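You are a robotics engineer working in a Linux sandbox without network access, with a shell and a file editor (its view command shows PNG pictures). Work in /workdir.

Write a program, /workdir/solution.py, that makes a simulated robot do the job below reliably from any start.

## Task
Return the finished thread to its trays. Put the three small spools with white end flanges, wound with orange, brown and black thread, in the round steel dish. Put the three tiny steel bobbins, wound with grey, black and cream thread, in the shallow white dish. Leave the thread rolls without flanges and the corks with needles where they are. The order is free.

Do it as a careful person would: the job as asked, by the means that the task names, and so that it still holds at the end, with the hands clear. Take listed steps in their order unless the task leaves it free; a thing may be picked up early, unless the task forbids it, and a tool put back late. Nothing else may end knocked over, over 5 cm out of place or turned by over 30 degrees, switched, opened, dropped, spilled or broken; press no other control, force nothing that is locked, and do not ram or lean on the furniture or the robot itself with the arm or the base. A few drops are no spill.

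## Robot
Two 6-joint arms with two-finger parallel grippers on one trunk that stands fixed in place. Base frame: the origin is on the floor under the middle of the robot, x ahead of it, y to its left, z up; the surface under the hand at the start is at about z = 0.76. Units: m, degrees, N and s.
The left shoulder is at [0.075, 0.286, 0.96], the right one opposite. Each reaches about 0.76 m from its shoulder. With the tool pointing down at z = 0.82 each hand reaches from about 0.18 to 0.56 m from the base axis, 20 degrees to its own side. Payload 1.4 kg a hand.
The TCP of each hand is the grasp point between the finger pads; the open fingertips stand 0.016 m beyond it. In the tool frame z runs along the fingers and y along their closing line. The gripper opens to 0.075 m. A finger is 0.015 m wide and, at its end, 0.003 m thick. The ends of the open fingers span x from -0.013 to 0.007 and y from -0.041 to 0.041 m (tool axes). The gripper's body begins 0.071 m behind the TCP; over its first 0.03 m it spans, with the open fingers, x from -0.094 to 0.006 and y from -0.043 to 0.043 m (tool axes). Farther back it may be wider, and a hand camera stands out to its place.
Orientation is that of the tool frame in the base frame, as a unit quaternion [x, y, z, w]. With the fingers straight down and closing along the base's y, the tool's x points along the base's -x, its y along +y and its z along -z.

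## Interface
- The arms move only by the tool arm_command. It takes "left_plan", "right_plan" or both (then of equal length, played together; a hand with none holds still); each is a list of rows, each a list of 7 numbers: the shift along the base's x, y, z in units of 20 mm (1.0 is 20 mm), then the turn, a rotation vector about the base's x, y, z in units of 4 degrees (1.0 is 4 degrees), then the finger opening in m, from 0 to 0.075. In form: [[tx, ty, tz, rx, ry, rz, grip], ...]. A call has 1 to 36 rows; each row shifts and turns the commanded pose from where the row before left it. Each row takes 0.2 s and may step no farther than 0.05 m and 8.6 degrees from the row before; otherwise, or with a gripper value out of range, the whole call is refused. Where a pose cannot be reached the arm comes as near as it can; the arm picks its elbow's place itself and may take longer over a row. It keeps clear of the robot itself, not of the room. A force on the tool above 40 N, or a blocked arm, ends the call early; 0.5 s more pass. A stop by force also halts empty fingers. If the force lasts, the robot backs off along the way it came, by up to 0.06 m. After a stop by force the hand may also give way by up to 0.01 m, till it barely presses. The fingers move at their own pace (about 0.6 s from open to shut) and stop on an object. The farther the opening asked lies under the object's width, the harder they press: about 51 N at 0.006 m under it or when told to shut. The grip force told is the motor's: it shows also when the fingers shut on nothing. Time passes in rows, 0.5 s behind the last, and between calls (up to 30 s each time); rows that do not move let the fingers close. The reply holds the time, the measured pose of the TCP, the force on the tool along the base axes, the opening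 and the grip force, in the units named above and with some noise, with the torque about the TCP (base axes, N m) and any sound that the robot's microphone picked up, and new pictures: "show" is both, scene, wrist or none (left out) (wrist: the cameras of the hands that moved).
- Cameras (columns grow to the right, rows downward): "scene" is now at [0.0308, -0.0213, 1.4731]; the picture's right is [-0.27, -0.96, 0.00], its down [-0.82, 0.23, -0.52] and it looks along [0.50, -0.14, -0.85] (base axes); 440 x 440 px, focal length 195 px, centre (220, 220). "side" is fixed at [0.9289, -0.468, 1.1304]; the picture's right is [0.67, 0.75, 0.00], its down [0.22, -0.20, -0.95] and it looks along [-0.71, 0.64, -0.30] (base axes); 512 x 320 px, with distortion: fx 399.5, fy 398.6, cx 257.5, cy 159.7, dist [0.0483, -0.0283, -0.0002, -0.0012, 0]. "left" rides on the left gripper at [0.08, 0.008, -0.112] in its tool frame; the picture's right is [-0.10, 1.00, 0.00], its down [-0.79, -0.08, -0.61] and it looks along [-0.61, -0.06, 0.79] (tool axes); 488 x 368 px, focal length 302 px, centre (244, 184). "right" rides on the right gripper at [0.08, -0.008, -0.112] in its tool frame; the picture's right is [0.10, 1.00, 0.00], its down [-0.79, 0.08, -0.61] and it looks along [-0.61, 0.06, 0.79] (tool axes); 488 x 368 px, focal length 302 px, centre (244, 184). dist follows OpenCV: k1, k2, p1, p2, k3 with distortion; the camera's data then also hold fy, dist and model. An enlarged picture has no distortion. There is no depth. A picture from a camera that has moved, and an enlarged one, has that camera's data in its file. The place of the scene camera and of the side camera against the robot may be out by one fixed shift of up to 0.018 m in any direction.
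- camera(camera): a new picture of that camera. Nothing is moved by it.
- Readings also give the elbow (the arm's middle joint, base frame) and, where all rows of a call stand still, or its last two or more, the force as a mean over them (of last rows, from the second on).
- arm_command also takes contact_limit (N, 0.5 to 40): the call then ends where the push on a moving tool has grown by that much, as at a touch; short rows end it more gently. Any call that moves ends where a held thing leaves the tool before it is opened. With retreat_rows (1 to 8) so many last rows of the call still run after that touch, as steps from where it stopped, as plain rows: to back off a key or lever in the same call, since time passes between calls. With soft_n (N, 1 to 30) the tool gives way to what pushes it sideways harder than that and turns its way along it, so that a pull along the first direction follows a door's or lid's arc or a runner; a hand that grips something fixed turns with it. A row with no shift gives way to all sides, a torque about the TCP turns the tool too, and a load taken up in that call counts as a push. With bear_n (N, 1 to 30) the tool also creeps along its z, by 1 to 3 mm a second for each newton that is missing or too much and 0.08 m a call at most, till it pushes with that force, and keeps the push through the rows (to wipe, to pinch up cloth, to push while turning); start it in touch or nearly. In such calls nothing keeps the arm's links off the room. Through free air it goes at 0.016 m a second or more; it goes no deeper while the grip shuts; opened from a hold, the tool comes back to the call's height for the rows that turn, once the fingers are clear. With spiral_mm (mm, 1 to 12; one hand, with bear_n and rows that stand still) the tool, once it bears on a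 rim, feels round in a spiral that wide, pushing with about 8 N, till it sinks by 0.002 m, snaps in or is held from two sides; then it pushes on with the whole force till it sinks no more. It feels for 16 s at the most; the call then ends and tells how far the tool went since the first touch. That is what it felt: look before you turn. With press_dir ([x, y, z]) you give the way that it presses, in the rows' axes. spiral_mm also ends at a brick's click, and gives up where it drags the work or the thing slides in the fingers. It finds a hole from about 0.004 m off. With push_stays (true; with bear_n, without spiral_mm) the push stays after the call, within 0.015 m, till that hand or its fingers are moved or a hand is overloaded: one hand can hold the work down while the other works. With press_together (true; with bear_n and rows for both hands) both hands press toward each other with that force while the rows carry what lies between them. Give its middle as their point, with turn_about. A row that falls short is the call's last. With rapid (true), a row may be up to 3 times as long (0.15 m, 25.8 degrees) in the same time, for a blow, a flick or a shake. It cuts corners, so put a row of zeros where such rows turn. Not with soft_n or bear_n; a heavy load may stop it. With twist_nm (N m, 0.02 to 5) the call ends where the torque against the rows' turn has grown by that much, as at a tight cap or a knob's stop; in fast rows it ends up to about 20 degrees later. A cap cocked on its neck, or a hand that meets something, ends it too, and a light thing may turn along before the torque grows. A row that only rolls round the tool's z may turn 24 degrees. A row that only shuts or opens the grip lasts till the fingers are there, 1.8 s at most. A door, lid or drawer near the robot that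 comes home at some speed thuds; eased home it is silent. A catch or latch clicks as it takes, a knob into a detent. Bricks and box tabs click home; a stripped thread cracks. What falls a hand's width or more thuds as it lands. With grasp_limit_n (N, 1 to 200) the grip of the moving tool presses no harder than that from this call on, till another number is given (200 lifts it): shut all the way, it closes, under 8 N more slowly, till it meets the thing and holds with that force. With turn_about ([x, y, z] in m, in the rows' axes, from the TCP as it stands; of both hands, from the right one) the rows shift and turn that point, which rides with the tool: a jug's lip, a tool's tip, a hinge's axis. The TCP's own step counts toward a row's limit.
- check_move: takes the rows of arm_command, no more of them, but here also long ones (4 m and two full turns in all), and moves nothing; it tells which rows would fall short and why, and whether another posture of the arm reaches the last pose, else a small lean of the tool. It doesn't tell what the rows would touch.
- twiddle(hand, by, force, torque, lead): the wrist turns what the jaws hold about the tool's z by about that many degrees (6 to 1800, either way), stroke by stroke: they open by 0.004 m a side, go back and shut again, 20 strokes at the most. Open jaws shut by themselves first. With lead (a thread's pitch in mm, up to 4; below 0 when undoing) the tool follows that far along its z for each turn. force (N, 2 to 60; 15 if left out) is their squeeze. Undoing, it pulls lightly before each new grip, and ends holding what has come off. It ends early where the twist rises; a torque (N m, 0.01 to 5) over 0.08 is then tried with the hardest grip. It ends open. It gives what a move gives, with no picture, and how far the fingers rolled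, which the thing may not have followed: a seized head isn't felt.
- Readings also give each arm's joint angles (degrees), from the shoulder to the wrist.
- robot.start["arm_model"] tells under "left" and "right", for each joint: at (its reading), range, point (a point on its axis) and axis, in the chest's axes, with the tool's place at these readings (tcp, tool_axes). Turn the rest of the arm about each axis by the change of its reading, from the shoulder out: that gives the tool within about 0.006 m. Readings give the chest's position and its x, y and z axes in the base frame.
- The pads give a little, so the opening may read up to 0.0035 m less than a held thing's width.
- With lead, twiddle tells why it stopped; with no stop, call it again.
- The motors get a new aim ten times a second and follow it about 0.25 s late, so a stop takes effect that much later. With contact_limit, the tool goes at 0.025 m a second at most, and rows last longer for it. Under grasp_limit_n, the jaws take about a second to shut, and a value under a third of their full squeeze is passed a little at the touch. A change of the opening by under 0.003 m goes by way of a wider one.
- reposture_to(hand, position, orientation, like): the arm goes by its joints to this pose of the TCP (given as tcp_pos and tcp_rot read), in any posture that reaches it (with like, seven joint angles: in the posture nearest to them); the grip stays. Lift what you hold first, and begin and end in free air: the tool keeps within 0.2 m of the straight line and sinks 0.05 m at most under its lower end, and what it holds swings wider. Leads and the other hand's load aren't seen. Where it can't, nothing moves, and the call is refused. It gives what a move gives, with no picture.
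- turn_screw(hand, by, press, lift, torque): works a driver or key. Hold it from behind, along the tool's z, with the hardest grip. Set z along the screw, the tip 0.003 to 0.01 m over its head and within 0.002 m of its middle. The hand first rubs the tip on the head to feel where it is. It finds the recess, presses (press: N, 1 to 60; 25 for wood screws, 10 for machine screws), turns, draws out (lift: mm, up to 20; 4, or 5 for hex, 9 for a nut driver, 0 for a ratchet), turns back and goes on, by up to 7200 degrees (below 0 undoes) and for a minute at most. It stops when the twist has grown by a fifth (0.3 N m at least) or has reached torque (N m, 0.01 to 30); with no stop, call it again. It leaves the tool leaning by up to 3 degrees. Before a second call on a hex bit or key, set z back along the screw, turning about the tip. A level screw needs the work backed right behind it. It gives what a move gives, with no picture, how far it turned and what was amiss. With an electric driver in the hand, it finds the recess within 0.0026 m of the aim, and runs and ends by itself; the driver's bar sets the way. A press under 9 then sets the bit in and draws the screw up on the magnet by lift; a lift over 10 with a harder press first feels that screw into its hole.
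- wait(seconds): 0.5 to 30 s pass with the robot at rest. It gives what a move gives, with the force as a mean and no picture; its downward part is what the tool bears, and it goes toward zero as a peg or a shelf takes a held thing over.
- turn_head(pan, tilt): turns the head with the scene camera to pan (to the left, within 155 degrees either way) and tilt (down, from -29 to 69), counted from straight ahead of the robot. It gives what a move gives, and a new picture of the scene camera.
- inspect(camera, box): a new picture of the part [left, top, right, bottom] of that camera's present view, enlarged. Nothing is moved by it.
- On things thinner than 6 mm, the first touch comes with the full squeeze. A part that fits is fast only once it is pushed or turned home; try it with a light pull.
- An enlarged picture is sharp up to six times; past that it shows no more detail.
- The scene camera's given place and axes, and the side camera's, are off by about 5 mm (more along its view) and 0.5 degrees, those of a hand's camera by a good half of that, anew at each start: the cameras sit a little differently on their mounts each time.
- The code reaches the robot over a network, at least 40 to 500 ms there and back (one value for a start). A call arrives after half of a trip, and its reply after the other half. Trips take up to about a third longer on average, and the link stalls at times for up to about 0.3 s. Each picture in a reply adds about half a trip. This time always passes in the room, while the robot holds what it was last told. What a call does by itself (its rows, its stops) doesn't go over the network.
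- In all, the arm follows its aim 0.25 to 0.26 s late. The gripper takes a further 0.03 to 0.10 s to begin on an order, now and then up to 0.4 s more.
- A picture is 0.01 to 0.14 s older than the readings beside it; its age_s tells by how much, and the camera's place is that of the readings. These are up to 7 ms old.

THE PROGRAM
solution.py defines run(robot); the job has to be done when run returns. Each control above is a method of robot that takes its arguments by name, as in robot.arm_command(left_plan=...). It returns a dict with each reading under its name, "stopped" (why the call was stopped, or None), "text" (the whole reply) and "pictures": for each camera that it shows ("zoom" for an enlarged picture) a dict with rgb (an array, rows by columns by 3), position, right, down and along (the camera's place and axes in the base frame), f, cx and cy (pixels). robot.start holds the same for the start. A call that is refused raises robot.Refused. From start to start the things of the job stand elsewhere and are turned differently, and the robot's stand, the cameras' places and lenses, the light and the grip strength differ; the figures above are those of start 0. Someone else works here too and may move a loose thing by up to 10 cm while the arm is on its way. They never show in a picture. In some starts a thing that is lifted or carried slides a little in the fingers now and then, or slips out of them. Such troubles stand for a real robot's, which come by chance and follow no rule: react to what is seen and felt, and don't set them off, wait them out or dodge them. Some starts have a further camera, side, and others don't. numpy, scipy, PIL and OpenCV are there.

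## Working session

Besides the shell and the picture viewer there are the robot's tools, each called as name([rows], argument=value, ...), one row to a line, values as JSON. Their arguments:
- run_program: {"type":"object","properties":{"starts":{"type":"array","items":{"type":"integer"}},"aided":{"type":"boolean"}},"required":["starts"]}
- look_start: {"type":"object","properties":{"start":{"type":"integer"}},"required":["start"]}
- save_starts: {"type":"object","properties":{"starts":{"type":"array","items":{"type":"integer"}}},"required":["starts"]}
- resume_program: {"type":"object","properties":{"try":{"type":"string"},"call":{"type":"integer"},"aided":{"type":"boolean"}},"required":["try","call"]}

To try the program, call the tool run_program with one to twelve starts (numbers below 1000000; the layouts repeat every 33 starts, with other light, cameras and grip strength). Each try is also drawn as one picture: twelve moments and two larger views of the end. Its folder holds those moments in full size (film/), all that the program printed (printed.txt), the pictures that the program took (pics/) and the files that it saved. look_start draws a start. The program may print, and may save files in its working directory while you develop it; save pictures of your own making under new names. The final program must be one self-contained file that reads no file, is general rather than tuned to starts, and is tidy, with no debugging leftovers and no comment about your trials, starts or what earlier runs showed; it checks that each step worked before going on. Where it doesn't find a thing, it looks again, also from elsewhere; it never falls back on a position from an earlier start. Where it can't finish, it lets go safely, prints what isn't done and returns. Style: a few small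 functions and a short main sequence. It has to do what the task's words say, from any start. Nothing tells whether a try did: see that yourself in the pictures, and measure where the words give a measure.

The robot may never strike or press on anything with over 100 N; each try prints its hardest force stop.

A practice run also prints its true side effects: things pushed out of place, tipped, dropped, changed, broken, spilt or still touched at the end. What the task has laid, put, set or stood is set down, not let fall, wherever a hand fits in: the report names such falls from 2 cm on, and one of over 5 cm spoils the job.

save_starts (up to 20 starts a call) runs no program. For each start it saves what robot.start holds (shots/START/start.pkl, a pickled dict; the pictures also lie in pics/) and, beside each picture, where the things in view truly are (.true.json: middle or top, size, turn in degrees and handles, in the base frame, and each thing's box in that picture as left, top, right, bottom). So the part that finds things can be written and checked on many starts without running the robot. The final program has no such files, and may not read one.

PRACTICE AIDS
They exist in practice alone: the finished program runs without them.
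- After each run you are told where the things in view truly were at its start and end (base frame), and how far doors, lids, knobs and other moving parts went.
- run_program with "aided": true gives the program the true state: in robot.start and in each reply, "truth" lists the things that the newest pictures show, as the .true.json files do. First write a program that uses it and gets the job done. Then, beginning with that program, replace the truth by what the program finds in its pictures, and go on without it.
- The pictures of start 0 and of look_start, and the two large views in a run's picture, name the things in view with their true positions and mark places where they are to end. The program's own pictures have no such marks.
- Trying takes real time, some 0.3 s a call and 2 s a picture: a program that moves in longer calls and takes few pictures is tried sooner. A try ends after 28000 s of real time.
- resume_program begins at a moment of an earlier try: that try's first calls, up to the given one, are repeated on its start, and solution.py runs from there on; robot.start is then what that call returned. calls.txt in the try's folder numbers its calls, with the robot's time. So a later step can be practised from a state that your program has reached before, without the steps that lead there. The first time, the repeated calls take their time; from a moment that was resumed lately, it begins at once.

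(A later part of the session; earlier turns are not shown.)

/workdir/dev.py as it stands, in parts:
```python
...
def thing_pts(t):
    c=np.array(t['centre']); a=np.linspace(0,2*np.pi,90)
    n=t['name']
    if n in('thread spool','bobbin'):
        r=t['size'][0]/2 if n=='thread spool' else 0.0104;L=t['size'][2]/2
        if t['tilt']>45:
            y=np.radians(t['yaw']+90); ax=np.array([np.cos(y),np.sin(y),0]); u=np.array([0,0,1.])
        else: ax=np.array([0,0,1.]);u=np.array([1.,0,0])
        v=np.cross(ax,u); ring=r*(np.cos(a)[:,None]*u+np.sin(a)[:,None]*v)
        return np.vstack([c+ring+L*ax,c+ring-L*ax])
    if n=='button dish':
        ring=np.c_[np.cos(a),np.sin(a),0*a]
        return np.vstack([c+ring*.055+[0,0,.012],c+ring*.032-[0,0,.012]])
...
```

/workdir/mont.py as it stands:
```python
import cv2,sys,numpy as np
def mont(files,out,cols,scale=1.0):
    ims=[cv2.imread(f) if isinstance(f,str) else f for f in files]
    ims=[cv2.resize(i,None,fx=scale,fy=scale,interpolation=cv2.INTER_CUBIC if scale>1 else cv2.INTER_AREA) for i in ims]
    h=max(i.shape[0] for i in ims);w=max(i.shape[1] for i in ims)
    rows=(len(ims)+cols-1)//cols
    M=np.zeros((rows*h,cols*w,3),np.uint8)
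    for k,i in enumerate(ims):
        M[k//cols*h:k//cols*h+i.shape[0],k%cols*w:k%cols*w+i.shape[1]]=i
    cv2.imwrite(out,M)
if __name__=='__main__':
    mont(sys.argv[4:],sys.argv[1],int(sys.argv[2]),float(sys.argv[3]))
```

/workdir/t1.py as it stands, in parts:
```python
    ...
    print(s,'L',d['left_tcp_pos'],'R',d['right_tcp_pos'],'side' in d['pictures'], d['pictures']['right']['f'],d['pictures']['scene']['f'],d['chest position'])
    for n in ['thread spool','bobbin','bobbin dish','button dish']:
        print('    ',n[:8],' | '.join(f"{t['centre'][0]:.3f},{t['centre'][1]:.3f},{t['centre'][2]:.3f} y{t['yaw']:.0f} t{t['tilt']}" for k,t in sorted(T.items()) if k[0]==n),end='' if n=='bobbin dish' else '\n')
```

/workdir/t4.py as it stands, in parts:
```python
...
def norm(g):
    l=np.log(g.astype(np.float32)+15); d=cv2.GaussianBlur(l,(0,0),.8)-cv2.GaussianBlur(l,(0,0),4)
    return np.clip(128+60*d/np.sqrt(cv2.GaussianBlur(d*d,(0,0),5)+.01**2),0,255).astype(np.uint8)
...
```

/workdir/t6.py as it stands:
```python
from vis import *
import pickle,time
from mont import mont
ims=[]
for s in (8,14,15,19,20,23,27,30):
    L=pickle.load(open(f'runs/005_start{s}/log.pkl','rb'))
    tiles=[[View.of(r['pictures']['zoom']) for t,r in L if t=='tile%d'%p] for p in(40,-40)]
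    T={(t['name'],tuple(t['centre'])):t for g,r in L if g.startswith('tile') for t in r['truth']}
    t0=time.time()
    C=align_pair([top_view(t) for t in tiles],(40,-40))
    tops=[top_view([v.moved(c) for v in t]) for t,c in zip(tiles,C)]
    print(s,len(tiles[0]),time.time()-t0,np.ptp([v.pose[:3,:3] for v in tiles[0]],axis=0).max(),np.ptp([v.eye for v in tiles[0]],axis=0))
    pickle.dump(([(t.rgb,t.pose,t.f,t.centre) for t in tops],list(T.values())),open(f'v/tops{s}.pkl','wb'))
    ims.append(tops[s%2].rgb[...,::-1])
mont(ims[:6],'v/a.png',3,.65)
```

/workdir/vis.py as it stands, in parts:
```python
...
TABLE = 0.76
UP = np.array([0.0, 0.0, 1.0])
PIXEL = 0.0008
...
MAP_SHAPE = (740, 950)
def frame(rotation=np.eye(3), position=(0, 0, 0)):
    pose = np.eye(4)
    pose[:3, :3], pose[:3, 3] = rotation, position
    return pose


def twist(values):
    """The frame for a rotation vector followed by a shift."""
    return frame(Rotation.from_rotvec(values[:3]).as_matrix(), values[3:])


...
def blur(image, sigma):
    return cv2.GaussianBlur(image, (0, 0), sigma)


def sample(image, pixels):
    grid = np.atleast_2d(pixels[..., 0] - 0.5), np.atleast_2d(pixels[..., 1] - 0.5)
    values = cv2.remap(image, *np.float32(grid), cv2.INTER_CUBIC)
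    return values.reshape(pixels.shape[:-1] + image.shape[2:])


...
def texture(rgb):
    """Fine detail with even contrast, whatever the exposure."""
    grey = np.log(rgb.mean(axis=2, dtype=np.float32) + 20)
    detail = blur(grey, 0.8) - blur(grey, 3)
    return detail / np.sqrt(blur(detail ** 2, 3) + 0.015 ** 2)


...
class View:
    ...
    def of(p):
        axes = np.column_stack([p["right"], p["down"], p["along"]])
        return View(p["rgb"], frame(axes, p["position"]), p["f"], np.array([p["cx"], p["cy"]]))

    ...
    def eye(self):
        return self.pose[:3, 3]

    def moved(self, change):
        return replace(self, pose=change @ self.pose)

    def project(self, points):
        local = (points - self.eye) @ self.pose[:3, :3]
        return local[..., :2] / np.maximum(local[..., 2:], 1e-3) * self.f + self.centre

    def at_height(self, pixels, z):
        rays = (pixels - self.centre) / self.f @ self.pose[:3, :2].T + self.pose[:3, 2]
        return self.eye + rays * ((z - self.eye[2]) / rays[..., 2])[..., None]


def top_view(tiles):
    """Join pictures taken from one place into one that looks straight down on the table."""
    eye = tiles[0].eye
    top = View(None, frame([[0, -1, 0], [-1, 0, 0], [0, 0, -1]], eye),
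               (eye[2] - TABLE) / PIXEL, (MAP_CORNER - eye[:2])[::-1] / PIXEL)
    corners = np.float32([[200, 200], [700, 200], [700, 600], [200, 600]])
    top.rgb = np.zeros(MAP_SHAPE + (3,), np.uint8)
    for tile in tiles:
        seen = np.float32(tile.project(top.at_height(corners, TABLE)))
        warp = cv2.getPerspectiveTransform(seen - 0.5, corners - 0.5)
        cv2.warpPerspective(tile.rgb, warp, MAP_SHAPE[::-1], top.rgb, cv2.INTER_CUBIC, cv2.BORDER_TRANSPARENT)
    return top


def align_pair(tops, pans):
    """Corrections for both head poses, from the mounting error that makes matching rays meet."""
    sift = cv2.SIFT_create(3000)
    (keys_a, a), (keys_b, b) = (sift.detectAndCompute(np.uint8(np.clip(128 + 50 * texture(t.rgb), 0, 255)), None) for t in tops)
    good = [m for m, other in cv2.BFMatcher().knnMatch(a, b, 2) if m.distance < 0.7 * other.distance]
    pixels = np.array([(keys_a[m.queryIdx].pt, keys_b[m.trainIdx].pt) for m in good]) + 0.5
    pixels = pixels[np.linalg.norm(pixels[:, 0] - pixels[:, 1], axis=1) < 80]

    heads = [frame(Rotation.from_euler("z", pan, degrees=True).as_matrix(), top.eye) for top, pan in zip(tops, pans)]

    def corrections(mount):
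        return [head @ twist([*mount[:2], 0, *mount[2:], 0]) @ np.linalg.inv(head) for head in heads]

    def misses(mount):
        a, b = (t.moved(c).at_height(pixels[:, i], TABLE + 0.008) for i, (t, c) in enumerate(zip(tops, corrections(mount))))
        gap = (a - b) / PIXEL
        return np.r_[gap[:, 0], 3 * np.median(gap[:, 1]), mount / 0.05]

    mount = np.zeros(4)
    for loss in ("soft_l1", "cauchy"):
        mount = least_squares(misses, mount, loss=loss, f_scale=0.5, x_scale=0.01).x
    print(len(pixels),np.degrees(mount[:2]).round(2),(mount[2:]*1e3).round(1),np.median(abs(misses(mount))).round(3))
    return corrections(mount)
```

View /workdir/v/a.png

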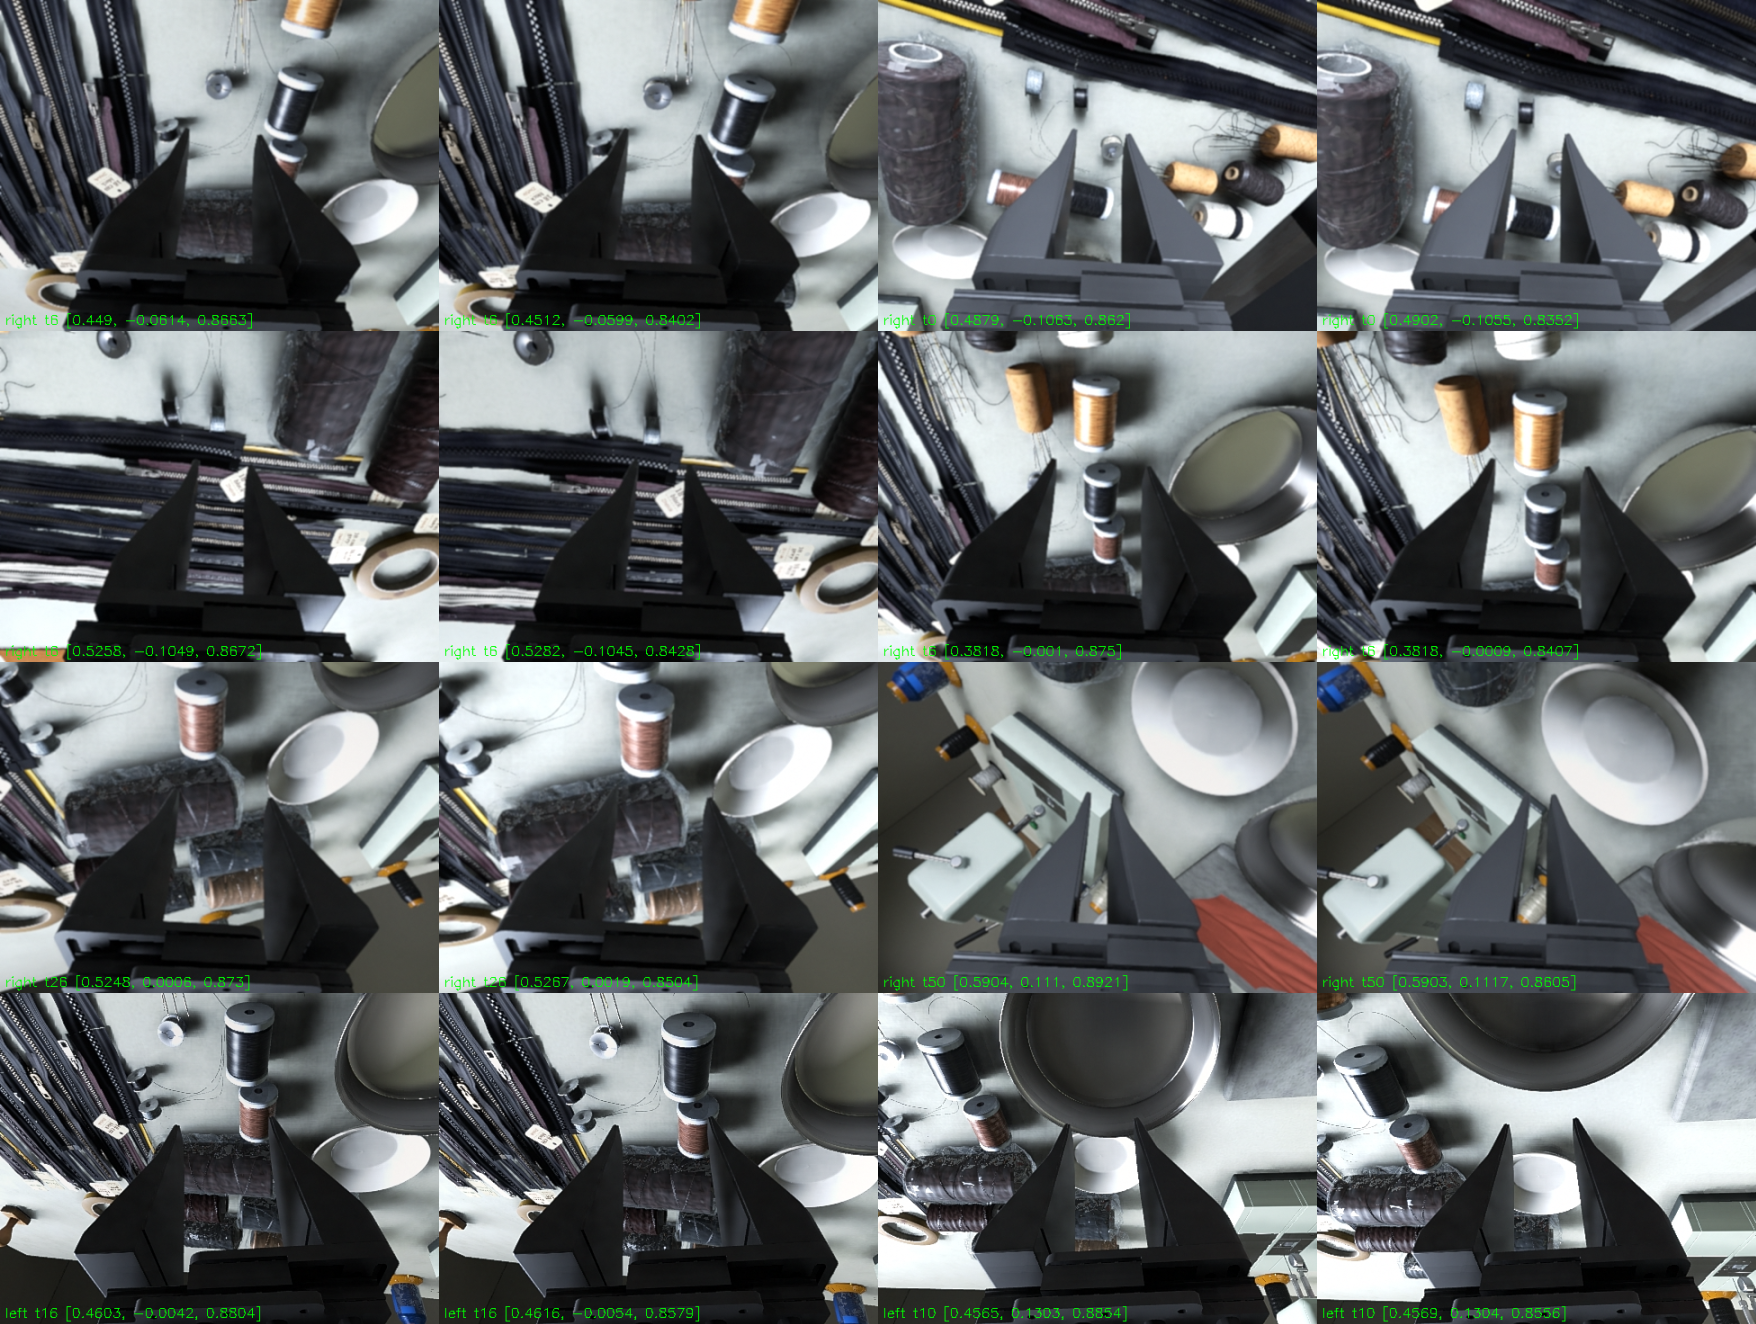

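```bash
cd /workdir; python - <<'E'
s=open('vis.py').read()
a=s.index("    top.rgb = np.zeros(MAP_SHAPE");b=s.index("def align_pair")
s=s[:a]+'''    total = np.full(MAP_SHAPE + (4,), 1e-6, np.float32)
    for tile in tiles:
        seen = np.float32(tile.project(top.at_height(corners, TABLE)))
        warp = cv2.getPerspectiveTransform(seen - 0.5, corners - 0.5)
        fade = np.outer(*(np.hanning(n) for n in tile.rgb.shape[:2]))[..., None] ** 0.5
        layers = np.float32(np.dstack([tile.rgb * fade, fade]))
        total += cv2.warpPerspective(layers, warp, MAP_SHAPE[::-1], flags=cv2.INTER_CUBIC)
    top.rgb = np.uint8(np.clip(total[..., :3] / np.maximum(total[..., 3:], 0.01), 0, 255))
    return top


'''+s[b:]
s=s.replace('''    def moved(self''','''    @cached_property
    def edges(self):
        """Edge strength times the doubled edge angle, so that light and dark sides count alike."""
        image = blur(np.log(np.float32(self.rgb) + 40), P['s0'])
        gx, gy = cv2.Scharr(image, -1, 1, 0) / 32, cv2.Scharr(image, -1, 0, 1) / 32
        power = (gx ** 2 + gy ** 2).mean(axis=2)
        field = np.dstack([(gy ** 2 - gx ** 2).mean(axis=2), (-2 * gx * gy).mean(axis=2)])
        return field / (power + P['k']*blur(power, P['s1']) + P['eps'] ** 2)[..., None]

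    def moved(self''')
s+='''

P=dict(s0=.6,s1=2,k=.5,eps=.012)
FULL, NEAR, FAR = (0, 360), (-90, 90), (70, 290)


@dataclass(frozen=True)
class Kind:
    """A round thing. Its rings are (radius, place along the axis, part in sight)."""
    name: str
    radius: float
    length: float
    core: float
    rings: tuple


SPOOL = Kind("spool", 0.017, 0.0495, 0.0158, (
    (0.017, 0.0247, FULL), (0.0035, 0.0247, FULL), (0.017, 0.0207, NEAR), (0.0158, -0.0207, NEAR), (0.017, -0.0247, NEAR)))
BOBBIN = Kind("bobbin", 0.0104, 0.011, 0.0085, (
    (0.0104, 0.0053, FULL), (0.003, 0.0055, FULL), (0.0104, -0.0053, NEAR)))
STEEL_DISH = Kind("steel dish", 0.074, 0.042, 0, ((0.074, 0.020, FULL), (0.063, -0.019, FAR)))
WHITE_DISH = Kind("white dish", 0.055, 0.024, 0, ((0.055, 0.011, FULL), (0.031, -0.009, FAR)))


@dataclass
class Thing:
    kind: Kind
    centre: np.ndarray
    axis: np.ndarray
    score: float = 0.0
    scale: float = 1.0


def unit(vector):
    return vector / (np.linalg.norm(vector) + 1e-12)


def outline(thing, eye):
    """Short segments along the edges of a thing that show from eye."""
    sight = eye - thing.centre
    axis = thing.axis * np.copysign(1, thing.axis @ sight)
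    near = unit(sight - axis * (axis @ sight))
    return thing.centre + thing.scale * strokes(thing.kind) @ [near, np.cross(axis, near), axis]

from functools import cache
@cache
def strokes(kind):
    lines = []
    for radius, place, span in kind.rings:
        turn = np.radians(np.linspace(*span, 3 + int(np.ptp(span) * radius ** 0.5 * 0.9)))
        lines.append(np.c_[radius * np.cos(turn), radius * np.sin(turn), np.full(len(turn), place)])
    if kind.core:
        lines += [np.linspace([0, y, -0.4 * kind.length], [0, y, 0.3 * kind.length], 2 + int(kind.length / 0.003)) for y in (-kind.core, kind.core)]
    return np.concatenate([np.stack([line[:-1], line[1:]], axis=1) for line in lines])


def drawn(view, segments):
    """Where segments lie in a view, and their doubled directions weighted by length."""
    ends = view.project(segments)
    dx, dy = (ends[:, 1] - ends[:, 0]).T
    length = np.hypot(dx, dy) + 1e-9
    return ends.mean(axis=1), np.c_[dx * dx - dy * dy, 2 * dx * dy] / (length * length.sum())[:, None]


def agreement(view, segments):
    pixels, directions = drawn(view, segments)
    return (sample(view.edges, pixels) * directions).sum()


def climb(score, steps):
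    """The values near zero that give the best score."""
    simplex = np.vstack([np.zeros(len(steps)), np.eye(len(steps))])
    best = minimize(lambda x: -score(x * steps), simplex[0], method="Nelder-Mead",
                    options={"initial_simplex": simplex, "xatol": 0.05, "fatol": 1e-3})
    return best.x * steps, -best.fun


def resting(kind, xy):
    """The ways in which a thing can rest on the table at xy."""
    poses = [Thing(kind, np.r_[xy, TABLE + kind.length / 2], UP)]
    turns = np.radians(np.arange(0, 180, 7.5)) if kind.core else []
    return poses + [Thing(kind, np.r_[xy, TABLE + kind.radius], np.array([np.cos(t), np.sin(t), 0])) for t in turns]


def candidates(kind, top, count, block=190):
    """The places in a top view that look most like the outline of this kind."""
    pad = int((kind.radius + kind.length) / PIXEL)
    edges = np.pad(top.edges, ((pad, pad + block), (pad, pad + block), (0, 0)))
    found = []
    for row in range(0, MAP_SHAPE[0], block):
        for col in range(0, MAP_SHAPE[1], block):
            window = edges[row:row + block + 2 * pad, col:col + block + 2 * pad]
            poses = resting(kind, top.at_height(np.array([col, row]) + block / 2, TABLE)[:2])
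            scores = np.array([cv2.matchTemplate(window, stencil(pose, top, pad), cv2.TM_CCORR) for pose in poses])
            best = scores.max(axis=0)
            for r, c in np.argwhere((best == ndimage.maximum_filter(best, 11)) & (best > 0.1)):
                pose = poses[scores[:, r, c].argmax()]
                found.append(replace(pose, centre=top.at_height(np.array([col + c, row + r]) + 0.5, pose.centre[2]), score=best[r, c]))
    return sorted(found, key=lambda thing: -thing.score)[:count]


def stencil(thing, view, pad):
    pixels, directions = drawn(view, outline(thing, view.eye))
    cols, rows = np.rint(pixels - view.project(thing.centre) + pad).astype(int).T
    image = np.zeros((2 * pad + 1, 2 * pad + 1, 2), np.float32)
    np.add.at(image, (rows, cols), directions)
    return image


def fitted(thing, views, scale=False):
    """The thing shifted and tipped till its outline lies best on the edges in the views."""
    across = np.linalg.svd([thing.axis])[2][1:]

    def varied(x):
        if not thing.kind.core: return replace(thing, centre=thing.centre + x[:3], scale=thing.scale+x[3])
        return replace(thing, centre=thing.centre + x[:3], axis=unit(thing.axis + x[3:] @ across))

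    best, score = climb(lambda x: np.mean([agreement(v, outline(varied(x), v.eye)) for v in views]), [0.001, 0.001, 0.002, 0.1, 0.1] if thing.kind.core else [.001,.001,.002,.01])
    return replace(varied(best), score=score)
'''
open('vis.py','w').write(s)
E
python t6.py >/dev/null; cat > t8.py <<'E'
from vis import *
import pickle,time,sys
from mont import mont
np.set_printoptions(precision=1,suppress=True,linewidth=170)
NAME={SPOOL:'thread spool',BOBBIN:'bobbin',STEEL_DISH:'bobbin dish',WHITE_DISH:'button dish'}
def draw(v,things,sc=2):
    im=cv2.resize(v.rgb[...,::-1],None,fx=sc,fy=sc,interpolation=cv2.INTER_CUBIC)
    for t in things:
        for p in v.project(outline(t,v.eye)).mean(1): cv2.circle(im,tuple(int(x) for x in p*sc),0,(0,255,0),-1)
        cv2.putText(im,'%.2f'%t.score,tuple(int(x) for x in v.project(t.centre)*sc+[25,0]),0,.5,(0,255,255),1)
    return im
if __name__=='__main__':
  for s in (8,14,15,19,20,23,27,30):
    tops,T=pickle.load(open(f'v/tops{s}.pkl','rb'));tops=[View(*t) for t in tops]
    allt=[]
    for k,n in((WHITE_DISH,3),(STEEL_DISH,3),(SPOOL,20),(BOBBIN,30)):
        t0=time.time();c=candidates(k,tops[0],n);t1=time.time()
        f=sorted([(fitted(x,tops),i) for i,x in enumerate(c)],key=lambda t:-t[0].score)
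        tr=np.array([t['centre'] for t in T if t['name']==NAME[k]])
        o=[];kept=[]
        for t,i in f:
            if any(np.linalg.norm(t.centre-q.centre)<k.radius for q in kept):continue
            kept.append(t)
            d=t.centre-tr;d=d[np.linalg.norm(d,axis=1).argmin()]*1e3
            o.append(f"{t.score:.2f}#{i}"+(f"{d}" if np.linalg.norm(d)<25 else '')+('' if k.core else f' {t.scale:.3f}'))
        print(s,k.name[:6],f'{t1-t0:.1f} {time.time()-t1:.1f}',' '.join(o[:6]));allt+=kept[:5 if k.core else 1]
    if s==23: cv2.imwrite('v/a.png',draw(tops[0],allt,2.5)[380:1800,400:1800])
E
python t8.py
```

```text
8 white  0.2 0.1 0.46#0 1.009 0.40#1[ 9.8  3.1 -1.7] 0.996
8 steel  0.2 0.1 0.38#0[5.2 5.3 0.4] 0.999
8 spool 2.4 0.4 0.44#1[ 7.2  4.4 -1.7] 0.41#2 0.39#0[ 6.   4.2 -0.9] 0.35#3[ 8.   3.9 -2.9] 0.32#13 0.32#11
8 bobbin 1.4 0.7 0.56#2 0.53#1 0.53#11 0.52#24 0.52#21 0.52#3
14 white  0.2 0.1 0.56#0[  9.5  -7.6 -15. ] 0.977 0.37#1 1.012
14 steel  0.2 0.0 0.43#0[ 4.9 -7.3 -4.1] 0.951
14 spool 2.4 0.4 0.59#0[  4.4  -8.1 -11.9] 0.58#1[  8.5  -9.  -19.7] 0.47#2 0.41#10 0.39#3[-5.2 -7.5  1.3] 0.34#7
14 bobbin 1.4 0.6 0.59#0 0.55#10 0.54#11 0.51#23 0.51#18 0.50#7
15 white  0.2 0.1 0.56#1[ 4.7  6.  -6.1] 0.985
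15 steel  0.2 0.1 0.55#0[ 5.   5.1 -7.9] 1.009
15 spool 2.4 0.4 0.58#0[ 6.7  4.1 -7.8] 0.49#4[ 3.7  5.8 -5.3] 0.49#14 0.39#6 0.36#2 0.33#10
15 bobbin 1.4 0.6 0.58#11[ 8.3  4.4 -9.8] 0.58#17[ 8.2  5.6 -8.5] 0.56#3[ 6.7  6.  -6.7] 0.52#0 0.51#20 0.51#2
19 white  0.2 0.1 0.45#0[-2.1 -0.   4.5] 0.966 0.28#2 1.020 0.25#1 1.010
19 steel  0.2 0.0 0.55#0[ 10.5   2.8 -15.1] 1.018
19 spool 2.4 0.4 0.59#0[  8.7   1.5 -12. ] 0.53#2[ 12.8   2.  -20. ] 0.44#1 0.37#9 0.35#7 0.34#8
19 bobbin 1.5 0.6 0.56#6 0.54#1 0.52#24 0.52#12 0.49#18 0.49#22
20 white  0.2 0.1 0.56#0[ 11.2  -0.4 -18.4] 0.981 0.30#2 1.032 0.27#1 0.995
20 steel  0.2 0.0 0.38#0[-1.2 -3.5 -3.1] 0.997
20 spool 2.4 0.5 0.56#2 0.56#0[  6.5  -3.8 -15.8] 0.42#6 0.35#15 0.33#7 0.33#1
20 bobbin 1.5 0.7 0.65#2[  8.5  -4.1 -19.2] 0.55#4 0.55#0 0.51#3 0.50#8 0.49#23
23 white  0.2 0.1 0.55#0[ 10.9   8.2 -15.7] 0.998 0.31#1 1.007 0.27#2 1.005
23 steel  0.2 0.0 0.47#0[-1.2  5.4 -2.9] 1.012
23 spool 2.4 0.5 0.55#1[  7.4   5.5 -18.6] 0.52#0[ 1.6  4.9 -8.6] 0.48#13[  8.6   6.2 -17.5] 0.45#14 0.44#2 0.39#7
23 bobbin 1.5 0.6 0.60#19[  5.3   3.  -16.2] 0.58#8 0.58#13 0.55#14 0.53#12 0.53#9
27 white  0.2 0.1 0.56#0[-6.1 -0.6 -4.7] 0.983 0.26#2 1.009
27 steel  0.2 0.1 0.58#0[-4.5  0.5 -8.3] 1.011
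27 spool 2.6 0.5 0.60#0[-4.4 -0.1 -7.7] 0.50#19[ -3.4   0.8 -10.5] 0.50#2[-10.6   0.6  -0.3] 0.47#1 0.38#11 0.38#16
27 bobbin 1.5 0.7 0.58#14[-3.4  0.1 -8.8] 0.57#11[-4.5 -0.1 -7.7] 0.57#0 0.56#2 0.54#3 0.54#23[-7.9  0.2 -2.7]
30 white  0.2 0.1 0.56#0 1.001 0.27#2 1.002 0.25#1 0.994
30 steel  0.2 0.0 0.33#1[-0.2  3.6  0.8] 1.020
30 spool 2.6 0.5 0.57#1 0.50#0[12.4 -0.4 -9.9] 0.48#5 0.43#2 0.43#10 0.35#8
30 bobbin 1.6 0.7 0.60#3 0.58#11 0.56#26 0.54#13 0.52#10 0.52#7
```

View /workdir/v/a.png

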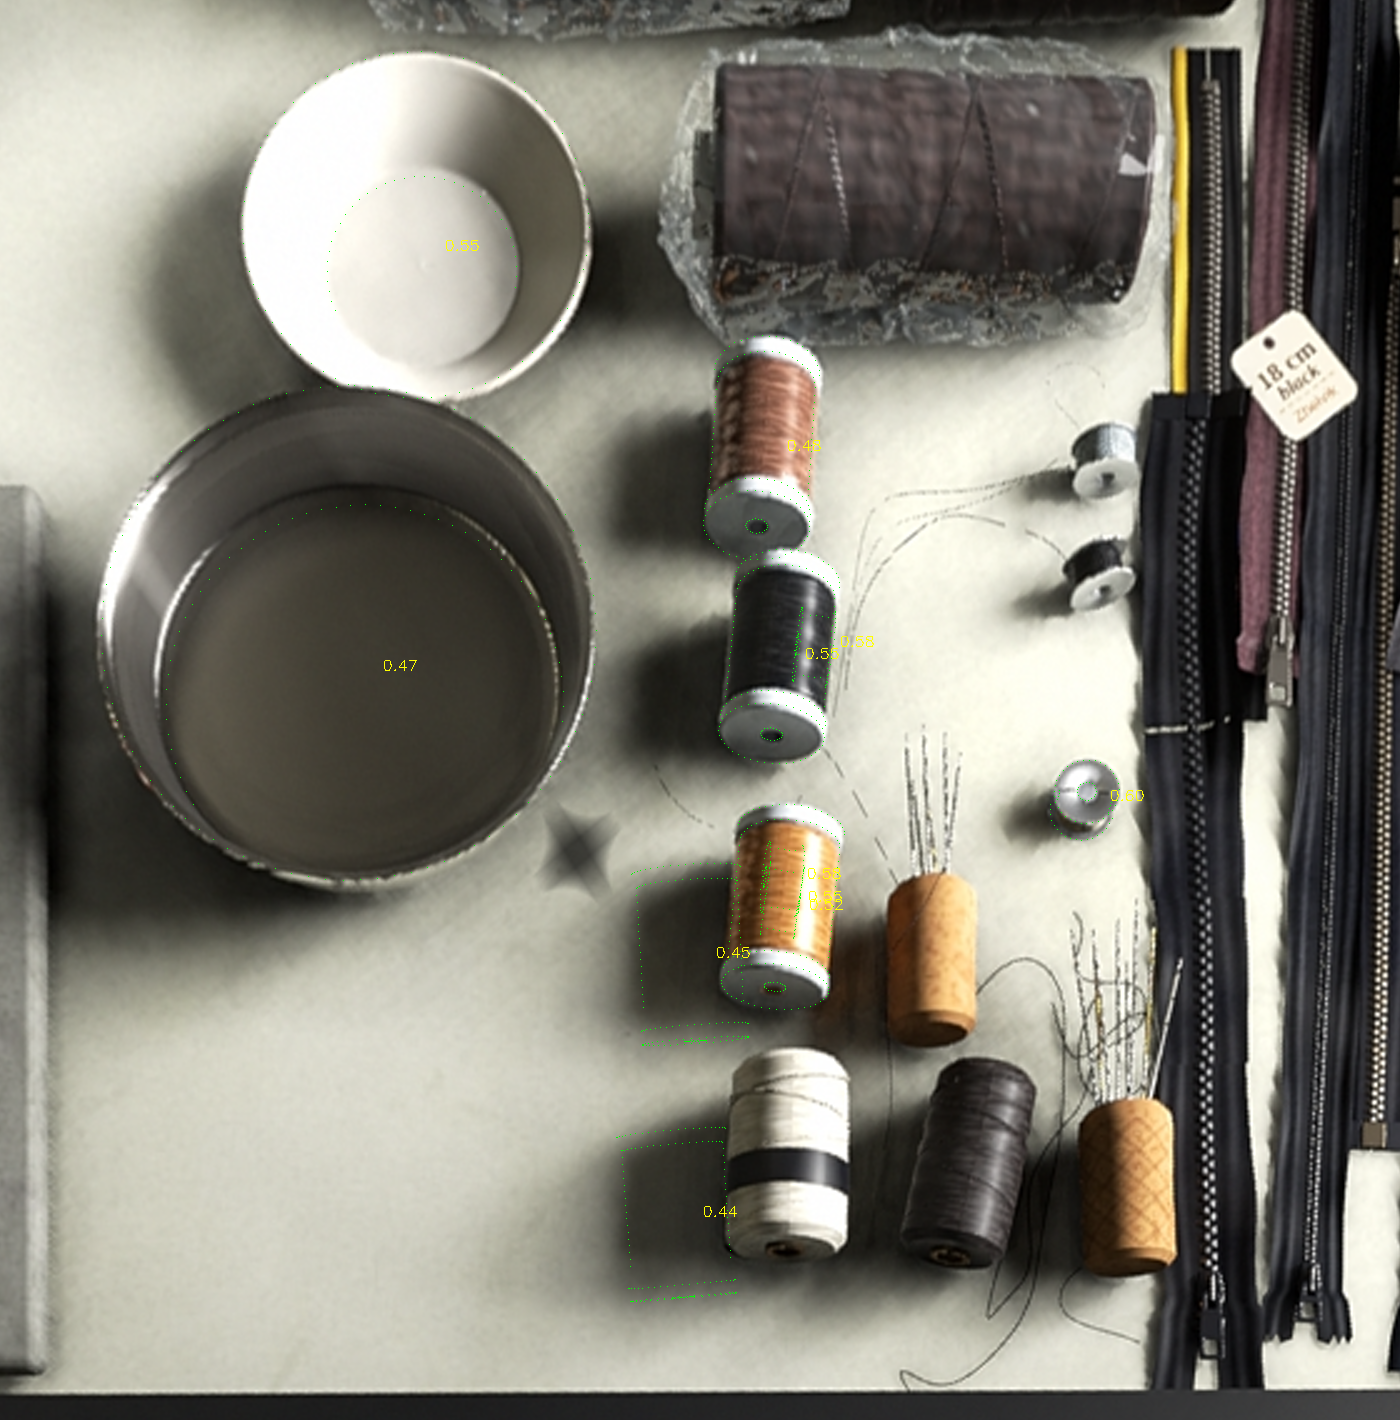

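```bash
cd /workdir; python - <<'E'
s=open('vis.py').read()
s=s.replace("""        return field / (power + P['k']*blur(power, P['s1']) + P['eps'] ** 2)[..., None]
""","""        field /= (power + P['k']*blur(power, P['s1']) + P['eps'] ** 2)[..., None]
        return (field - P['hp']*blur(field, P['s2']))*2
""").replace("P=dict(s0=.6,s1=2,k=.5,eps=.012)","P=dict(s0=.6,s1=2,k=1,eps=.015,hp=1,s2=3)")
s=s.replace("TABLE + 0.008","TABLE + 0.018").replace("    print(len(pixels)","    #print(len(pixels)")
s+='''

def dish_by_size(top):
    dish = candidates(WHITE_DISH, top, 1)[0]
    sight = unit(top.eye - dish.centre)
    axes = np.array([[1, 0, 0], [0, 1, 0], sight])
    best=[]
    for d in (-0.02,-0.01,0,0.01,0.02):
        x,sc=climb(lambda x: agreement(top, outline(replace(dish, centre=dish.centre + d*sight + x @ axes), top.eye)), [0.001, 0.001, 0.005])
        best.append((sc,dish.centre + d*sight + x @ axes))
    return max(best,key=lambda b:b[0])

def level_pair(tops):
    r=[dish_by_size(t) for t in tops]
    print([round(x[0],2) for x in r],[x[1]*1e3 for x in r])
    z = np.mean([x[1][2] for x in r])
    seen = np.array([t.at_height(t.project(x[1]), z) for t,x in zip(tops,r)])
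    return [frame(position=[0, seen[:, 1].mean() - p[1], TABLE + WHITE_DISH.length / 2 - z]) for p in seen]
'''
open('vis.py','w').write(s)
s=open('t6.py').read()
s=s.replace("    print(s,len","""    C=[a@b for a,b in zip(level_pair(tops),C)]
    tops=[top_view([v.moved(c) for v in t]) for t,c in zip(tiles,C)]
    #print(s,len""").replace("ims=[]","ims=[];np.set_printoptions(precision=1,suppress=True,linewidth=170)")
open('t6.py','w').write(s)
E
python t6.py; python t8.py
```

```text
[np.float64(0.57), np.float64(0.62)] [array([501.3,  62.3, 766.8]), array([501.8,  59.6, 765.9])]
[np.float64(0.31), np.float64(0.48)] [array([548. ,  50.6, 761.7]), array([562.6,  55.9, 738. ])]
[np.float64(0.15), np.float64(0.22)] [array([ 600.6, -257.3,  760. ]), array([ 462.5, -313.4,  769.9])]
[np.float64(0.31), np.float64(0.13)] [array([ 720.7, -262.9,  757.7]), array([ 542.9, -178.5,  771. ])]
[np.float64(0.17), np.float64(0.58)] [array([517.5,  10.1, 786.8]), array([549.5, 158.6, 753.9])]
[np.float64(0.52), np.float64(0.53)] [array([541.4, 115.8, 766.1]), array([542.4, 116.3, 764.6])]
[np.float64(0.52), np.float64(0.56)] [array([592.1, 109.8, 756.2]), array([592.5, 112.6, 755.7])]
[np.float64(0.55), np.float64(0.58)] [array([552.4, 111. , 765.8]), array([552.5, 110.8, 765.7])]
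8 white  0.2 0.1 0.59#0[12.2  1.  -1. ] 1.002 0.26#2 1.002 0.10#1 0.970
8 steel  0.2 0.1 0.46#2[8.  3.1 1.5] 1.021 0.06#1 1.012
8 spool 2.5 0.4 0.52#0[ 9.1  1.  -2.7] 0.52#1[6.4 1.6 3.1] 0.45#12[10.4  0.9 -3. ] 0.31#14 0.29#10 0.28#16
8 bobbin 1.7 0.6 0.70#25[ 7.4 -0.6  1.3] 0.68#8[ 7.7 -0.1  0.2] 0.53#7 0.49#6 0.47#26 0.46#22
14 white  0.2 0.1 0.58#0[19.6 -8.  -8.4] 1.018 0.13#1 1.015 0.10#2 0.988
14 steel  0.2 0.1 0.16#0[14.5 -3.8 -0.3] 0.991 0.10#1 0.987 0.04#2 0.990
14 spool 2.6 0.4 0.49#0[ 9.2 -8.9 -0.1] 0.43#1[ 8.5 -9.1  0.3] 0.41#3[10.8 -9.5 -0.9] 0.32#19 0.25#11 0.25#13
14 bobbin 1.6 0.7 0.67#2[ 13.8 -13.1  -6.4] 0.54#6 0.53#17 0.52#8[ 12.5 -13.1  -9.3] 0.49#5 0.45#19
15 white  0.2 0.1 0.27#0 0.986 0.09#2 0.988 0.06#1 1.015
15 steel  0.2 0.0 0.25#0 1.010 0.08#1 1.005 0.05#2 0.995
15 spool 2.7 0.4 0.29#0 0.20#6 0.20#3 0.19#8[ 16.4 -17.5  -2.2] 0.17#15[ -1.  -15.6   2.7] 0.16#16
15 bobbin 1.7 0.6 0.65#29 0.52#16 0.48#3 0.47#20 0.41#14 0.40#7
19 white  0.2 0.1 0.30#0 0.985 0.10#1 1.009 0.07#2 0.999
19 steel  0.2 0.0 0.24#0 1.010 0.10#2 1.008
19 spool 2.9 0.5 0.33#0 0.23#10 0.23#6 0.22#13 0.21#1 0.19#2[-0.8  1.1  1.7]
19 bobbin 1.7 0.6 0.43#6 0.42#9 0.41#13 0.41#1 0.38#7 0.38#0
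20 white  0.2 0.1 0.15#1 1.004 0.14#0 0.973 0.10#2 0.998
20 steel  0.2 0.1 0.24#0 0.997 0.08#1 1.020 0.07#2 0.992
20 spool 2.9 0.5 0.29#0 0.23#1 0.21#7 0.21#14 0.20#11 0.20#17
20 bobbin 1.7 0.6 0.44#11 0.44#20 0.43#17 0.40#18 0.39#1 0.38#0
23 white  0.2 0.1 0.53#0[ 2.3  6.  -0.5] 1.001 0.25#1 1.002 0.11#2 0.992
23 steel  0.2 0.1 0.26#0[ 2.9  6.  -2.1] 1.002 0.10#1 0.988 0.04#2 1.009
23 spool 2.8 0.5 0.51#0[-1.2  4.9  2.1] 0.44#1[ 3.3  5.4 -5.9] 0.43#13[-0.  6.  0.] 0.32#6 0.28#5 0.26#2
23 bobbin 1.8 0.6 0.68#2[ 0.   4.3 -0.4] 0.57#29 0.54#3 0.48#1 0.47#25 0.46#10
27 white  0.2 0.1 0.53#0[1.6 1.  0.8] 0.999 0.11#2 0.999 0.06#1 1.004
27 steel  0.2 0.0 0.26#0[-0.5 -0.   2.8] 0.998 0.10#1 1.016 0.08#2 1.009
27 spool 2.7 0.5 0.55#7[ 2.4  0.3 -4.4] 0.52#0[-2.  -0.2  2.4] 0.51#16[ 1.3  0.8 -1.6] 0.31#17 0.28#5 0.25#18
27 bobbin 1.7 0.7 0.77#1[ 0.2 -0.9  0.4] 0.72#8[-0.1 -0.6 -0.6] 0.72#4[ 0.7 -1.2 -0.1] 0.57#3 0.56#19 0.53#5
30 white  0.2 0.1 0.56#0[12.7  1.  -0.3] 1.000 0.25#1 1.013 0.13#2 1.005
30 steel  0.2 0.0 0.31#0[12.6  0.7 -1.1] 1.004 0.07#2 0.988
30 spool 2.9 0.6 0.52#1[ 9.1 -0.6  1.4] 0.50#0[12.1  0.1 -3.1] 0.44#12[10.4  0.8  0. ] 0.36#19 0.29#13 0.29#8
30 bobbin 1.8 0.6 0.67#8[ 9.6 -1.   0.4] 0.66#26[10.7 -1.   0.5] 0.56#3 0.49#7 0.49#2 0.47#16
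```

```bash
cd /workdir; cat > t9.py <<'E'
# offline: align the head pair to the true layout, then fit shape parameters
from vis import *
import vis,pickle,time
np.set_printoptions(precision=2,suppress=True,linewidth=170)
KIND={'thread spool':SPOOL,'bobbin':BOBBIN,'bobbin dish':STEEL_DISH,'button dish':WHITE_DISH}
def truth_things(T):
    o=[]
    for t in T:
        if t['name'] in KIND:
            y=np.radians(t['yaw']+90);k=KIND[t['name']]
            c=np.array(t['centre']);lying=t['tilt']>45
            c[2]=TABLE+(k.radius if lying else k.length/2)
            th=Thing(k,c,np.array([np.cos(y),np.sin(y),0]) if lying else UP);th.L=t['size'][2];o.append(th)
    return o
def kinds(q,L):
    h=L/2+q[9]
    return {'spool':replace(SPOOL,core=q[0],rings=((q[1],h,FULL),(q[2],h,FULL),(q[3],h-q[4],NEAR),(q[5],-h+q[6],NEAR),(q[7],-h+q[8],NEAR))),
    'bobbin':replace(BOBBIN,core=q[10],rings=((q[11],q[12],FULL),(q[13],q[12],FULL),(q[14],q[15],NEAR))),
    'steel dish':replace(STEEL_DISH,rings=((q[16],q[17],FULL),(q[18],q[19],FAR))),
    'white dish':replace(WHITE_DISH,rings=((q[20],q[21],FULL),(q[22],q[23],FAR)))}
if __name__=='__main__':
    q=np.array([15.8,17,3.5,17,4,15.8,4,17,0,0, 8.5,10.4,5.3,3,10.4,-5.3, 74,20,63,-17, 55,11,31,-9])/1e3
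    D=[]
    for s in (8,14,15,19,20,23,27,30):
        L=pickle.load(open(f'runs/005_start{s}/log.pkl','rb'))
        tiles=[[View.of(r['pictures']['zoom']) for t,r in L if t=='tile%d'%p] for p in(40,-40)]
        T=list({(t['name'],tuple(t['centre'])):t for g,r in L if g.startswith('tile') for t in r['truth']}.values())
        C=align_pair([top_view(t) for t in tiles],(40,-40))
        tops=[top_view([v.moved(c) for v in t]) for t,c in zip(tiles,C)]
        D.append(dict(s=s,tiles=tiles,C=C,tops=tops,T=T,th=truth_things(T),x=np.zeros(5),E=[t.edges for t in tops]))
    def corr(x): return [frame(position=[.45,0,0])@twist([0,0,x[4],x[0],x[1]+sg*x[3],x[2]])@frame(position=[-.45-.58*x[2],0,0]) for sg in(1,-1)]
    def sc(d,x,q,names=None,E=None):
        o=[]
        for t,c,e in zip(d['tops'],corr(x),E or d['E']):
            v=t.moved(c);v.edges=e
            o+=[agreement(v,outline(replace(th,kind=kinds(q,th.L)[th.kind.name]),v.eye)) for th in d['th'] if not names or th.kind.name in names]
        return np.mean(o)
    for d in D:
        E=[blur(e,1.2) for e in d['E']]
        g=[np.array([a,b,0,c,0]) for a in np.arange(-.022,.023,.0015) for b in np.arange(-.012,.013,.0015) for c in(0,-.001)]
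        g=sorted(g,key=lambda x:-sc(d,x,q,['spool'],E))[:3]
        r=[(climb(lambda x:sc(d,x0+x,q,['spool','bobbin','white dish'],E),[.001,.001,.008,.0005,.005]),x0) for x0 in g]
        (x,_),x0=max(r,key=lambda a:a[0][1]);d['x']=x+x0
    for it in range(3):
        for d in D:
            x,v=climb(lambda x:sc(d,d['x']+x,q,['spool','bobbin','white dish']),[.0005,.0005,.004,.0003,.003]);d['x']=d['x']+x
            if it==2:print(d['s'],d['x']*1e3,round(v,3))
        for n,idx in (('spool',range(10)),('bobbin',range(10,16)),('steel dish',(16,17)),('steel dish',(18,19)),('white dish',range(20,24))):
            B=np.eye(24)[list(idx)]
            x,v=climb(lambda x:np.mean([sc(d,d['x'],q+x@B,[n]) for d in D]),np.full(len(B),.0007*(-1)**it));q=q+x@B
            if it==2:print(n,(B@q)*1e3,round(v,3))
    for d in D:
        tops=[top_view([v.moved(k@c) for v in t]) for t,c,k in zip(d['tiles'],d['C'],corr(d['x']))]
        pickle.dump(([(t.rgb,t.pose,t.f,t.centre) for t in tops],d['T']),open(f"v/gt{d['s']}.pkl",'wb'))
E
time python t9.py
```

```text
8 [-6.27 -0.74 -1.38 -2.02  9.03] 0.638
14 [ 2.69  8.76 10.53  0.32  7.34] 0.654
15 [ -0.76  -4.79   9.57   0.88 -10.35] 0.67
19 [-1.09 -1.41 11.46  0.53  2.44] 0.703
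20 [ 2.98  3.73 11.38  0.16 -0.56] 0.717
23 [ 3.49 -5.16  2.49 -0.24  0.03] 0.614
27 [ 9.62 -0.06  9.22  0.79  0.06] 0.709
30 [-6.94  0.11  0.65 -0.55 -0.29] 0.643
spool [16.08 15.62  3.49 16.52  5.6  14.56  5.06 16.64  0.82  0.24] 0.644
bobbin [ 9.29 10.33  5.35  2.6  10.43 -4.98] 0.689
steel dish [75.35 19.39] 0.305
steel dish [ 64.68 -19.21] 0.305
white dish [54.4  12.06 30.51 -3.  ] 0.684
real	0m27.985s
user	0m31.094s
sys	0m0.748s
```

```bash
cd /workdir; cat >> vis.py <<'E'


def height_map(tops):
    """Height over the table for each pixel of the first view, and where it is trustworthy."""
    first, second = (texture(top.rgb) for top in tops)
    heights = np.arange(-0.010, 0.090, 0.002)
    baseline = (tops[0].eye - tops[1].eye)[1::-1] / PIXEL
    matches = []
    for height in heights:
        shift = baseline * height / (tops[0].eye[2] - TABLE - height)
        other = cv2.warpAffine(second, np.c_[np.eye(2), shift], MAP_SHAPE[::-1], flags=cv2.INTER_LANCZOS4)
        match = blur(first * other, P['w']) / (blur(first ** 2 + other ** 2, P['w']) / 2 + 0.1)
        matches.append(match + P['wide'] * blur(match, 8))
    matches = np.array(matches)/(1+P['wide'])
    best = matches.max(axis=0)
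    sure = (best > 0.55) & (best - matches.mean(axis=0) > 0.35)
    return cv2.medianBlur(np.float32(heights[matches.argmax(axis=0)]), 5), sure
P.update(w=2.5,wide=.5)
E
cat > t10.py <<'E'
from vis import *
import pickle,time
from mont import mont
ims=[]
for s in (8,19,27):
    tops,T=pickle.load(open(f'v/gt{s}.pkl','rb'));tops=[View(*t) for t in tops]
    t=time.time();z,sure=height_map(tops);print(time.time()-t)
    col=cv2.applyColorMap(np.clip((z+.01)/.07*255,0,255).astype(np.uint8),cv2.COLORMAP_TURBO)
    if s==27: ims.append(col.copy())
    col[~sure]=0;ims.append(col)
mont(ims,'v/a.png',2,.95)
E
python t10.py
```

```text
1.3163752555847168
1.154139518737793
1.4105660915374756
```

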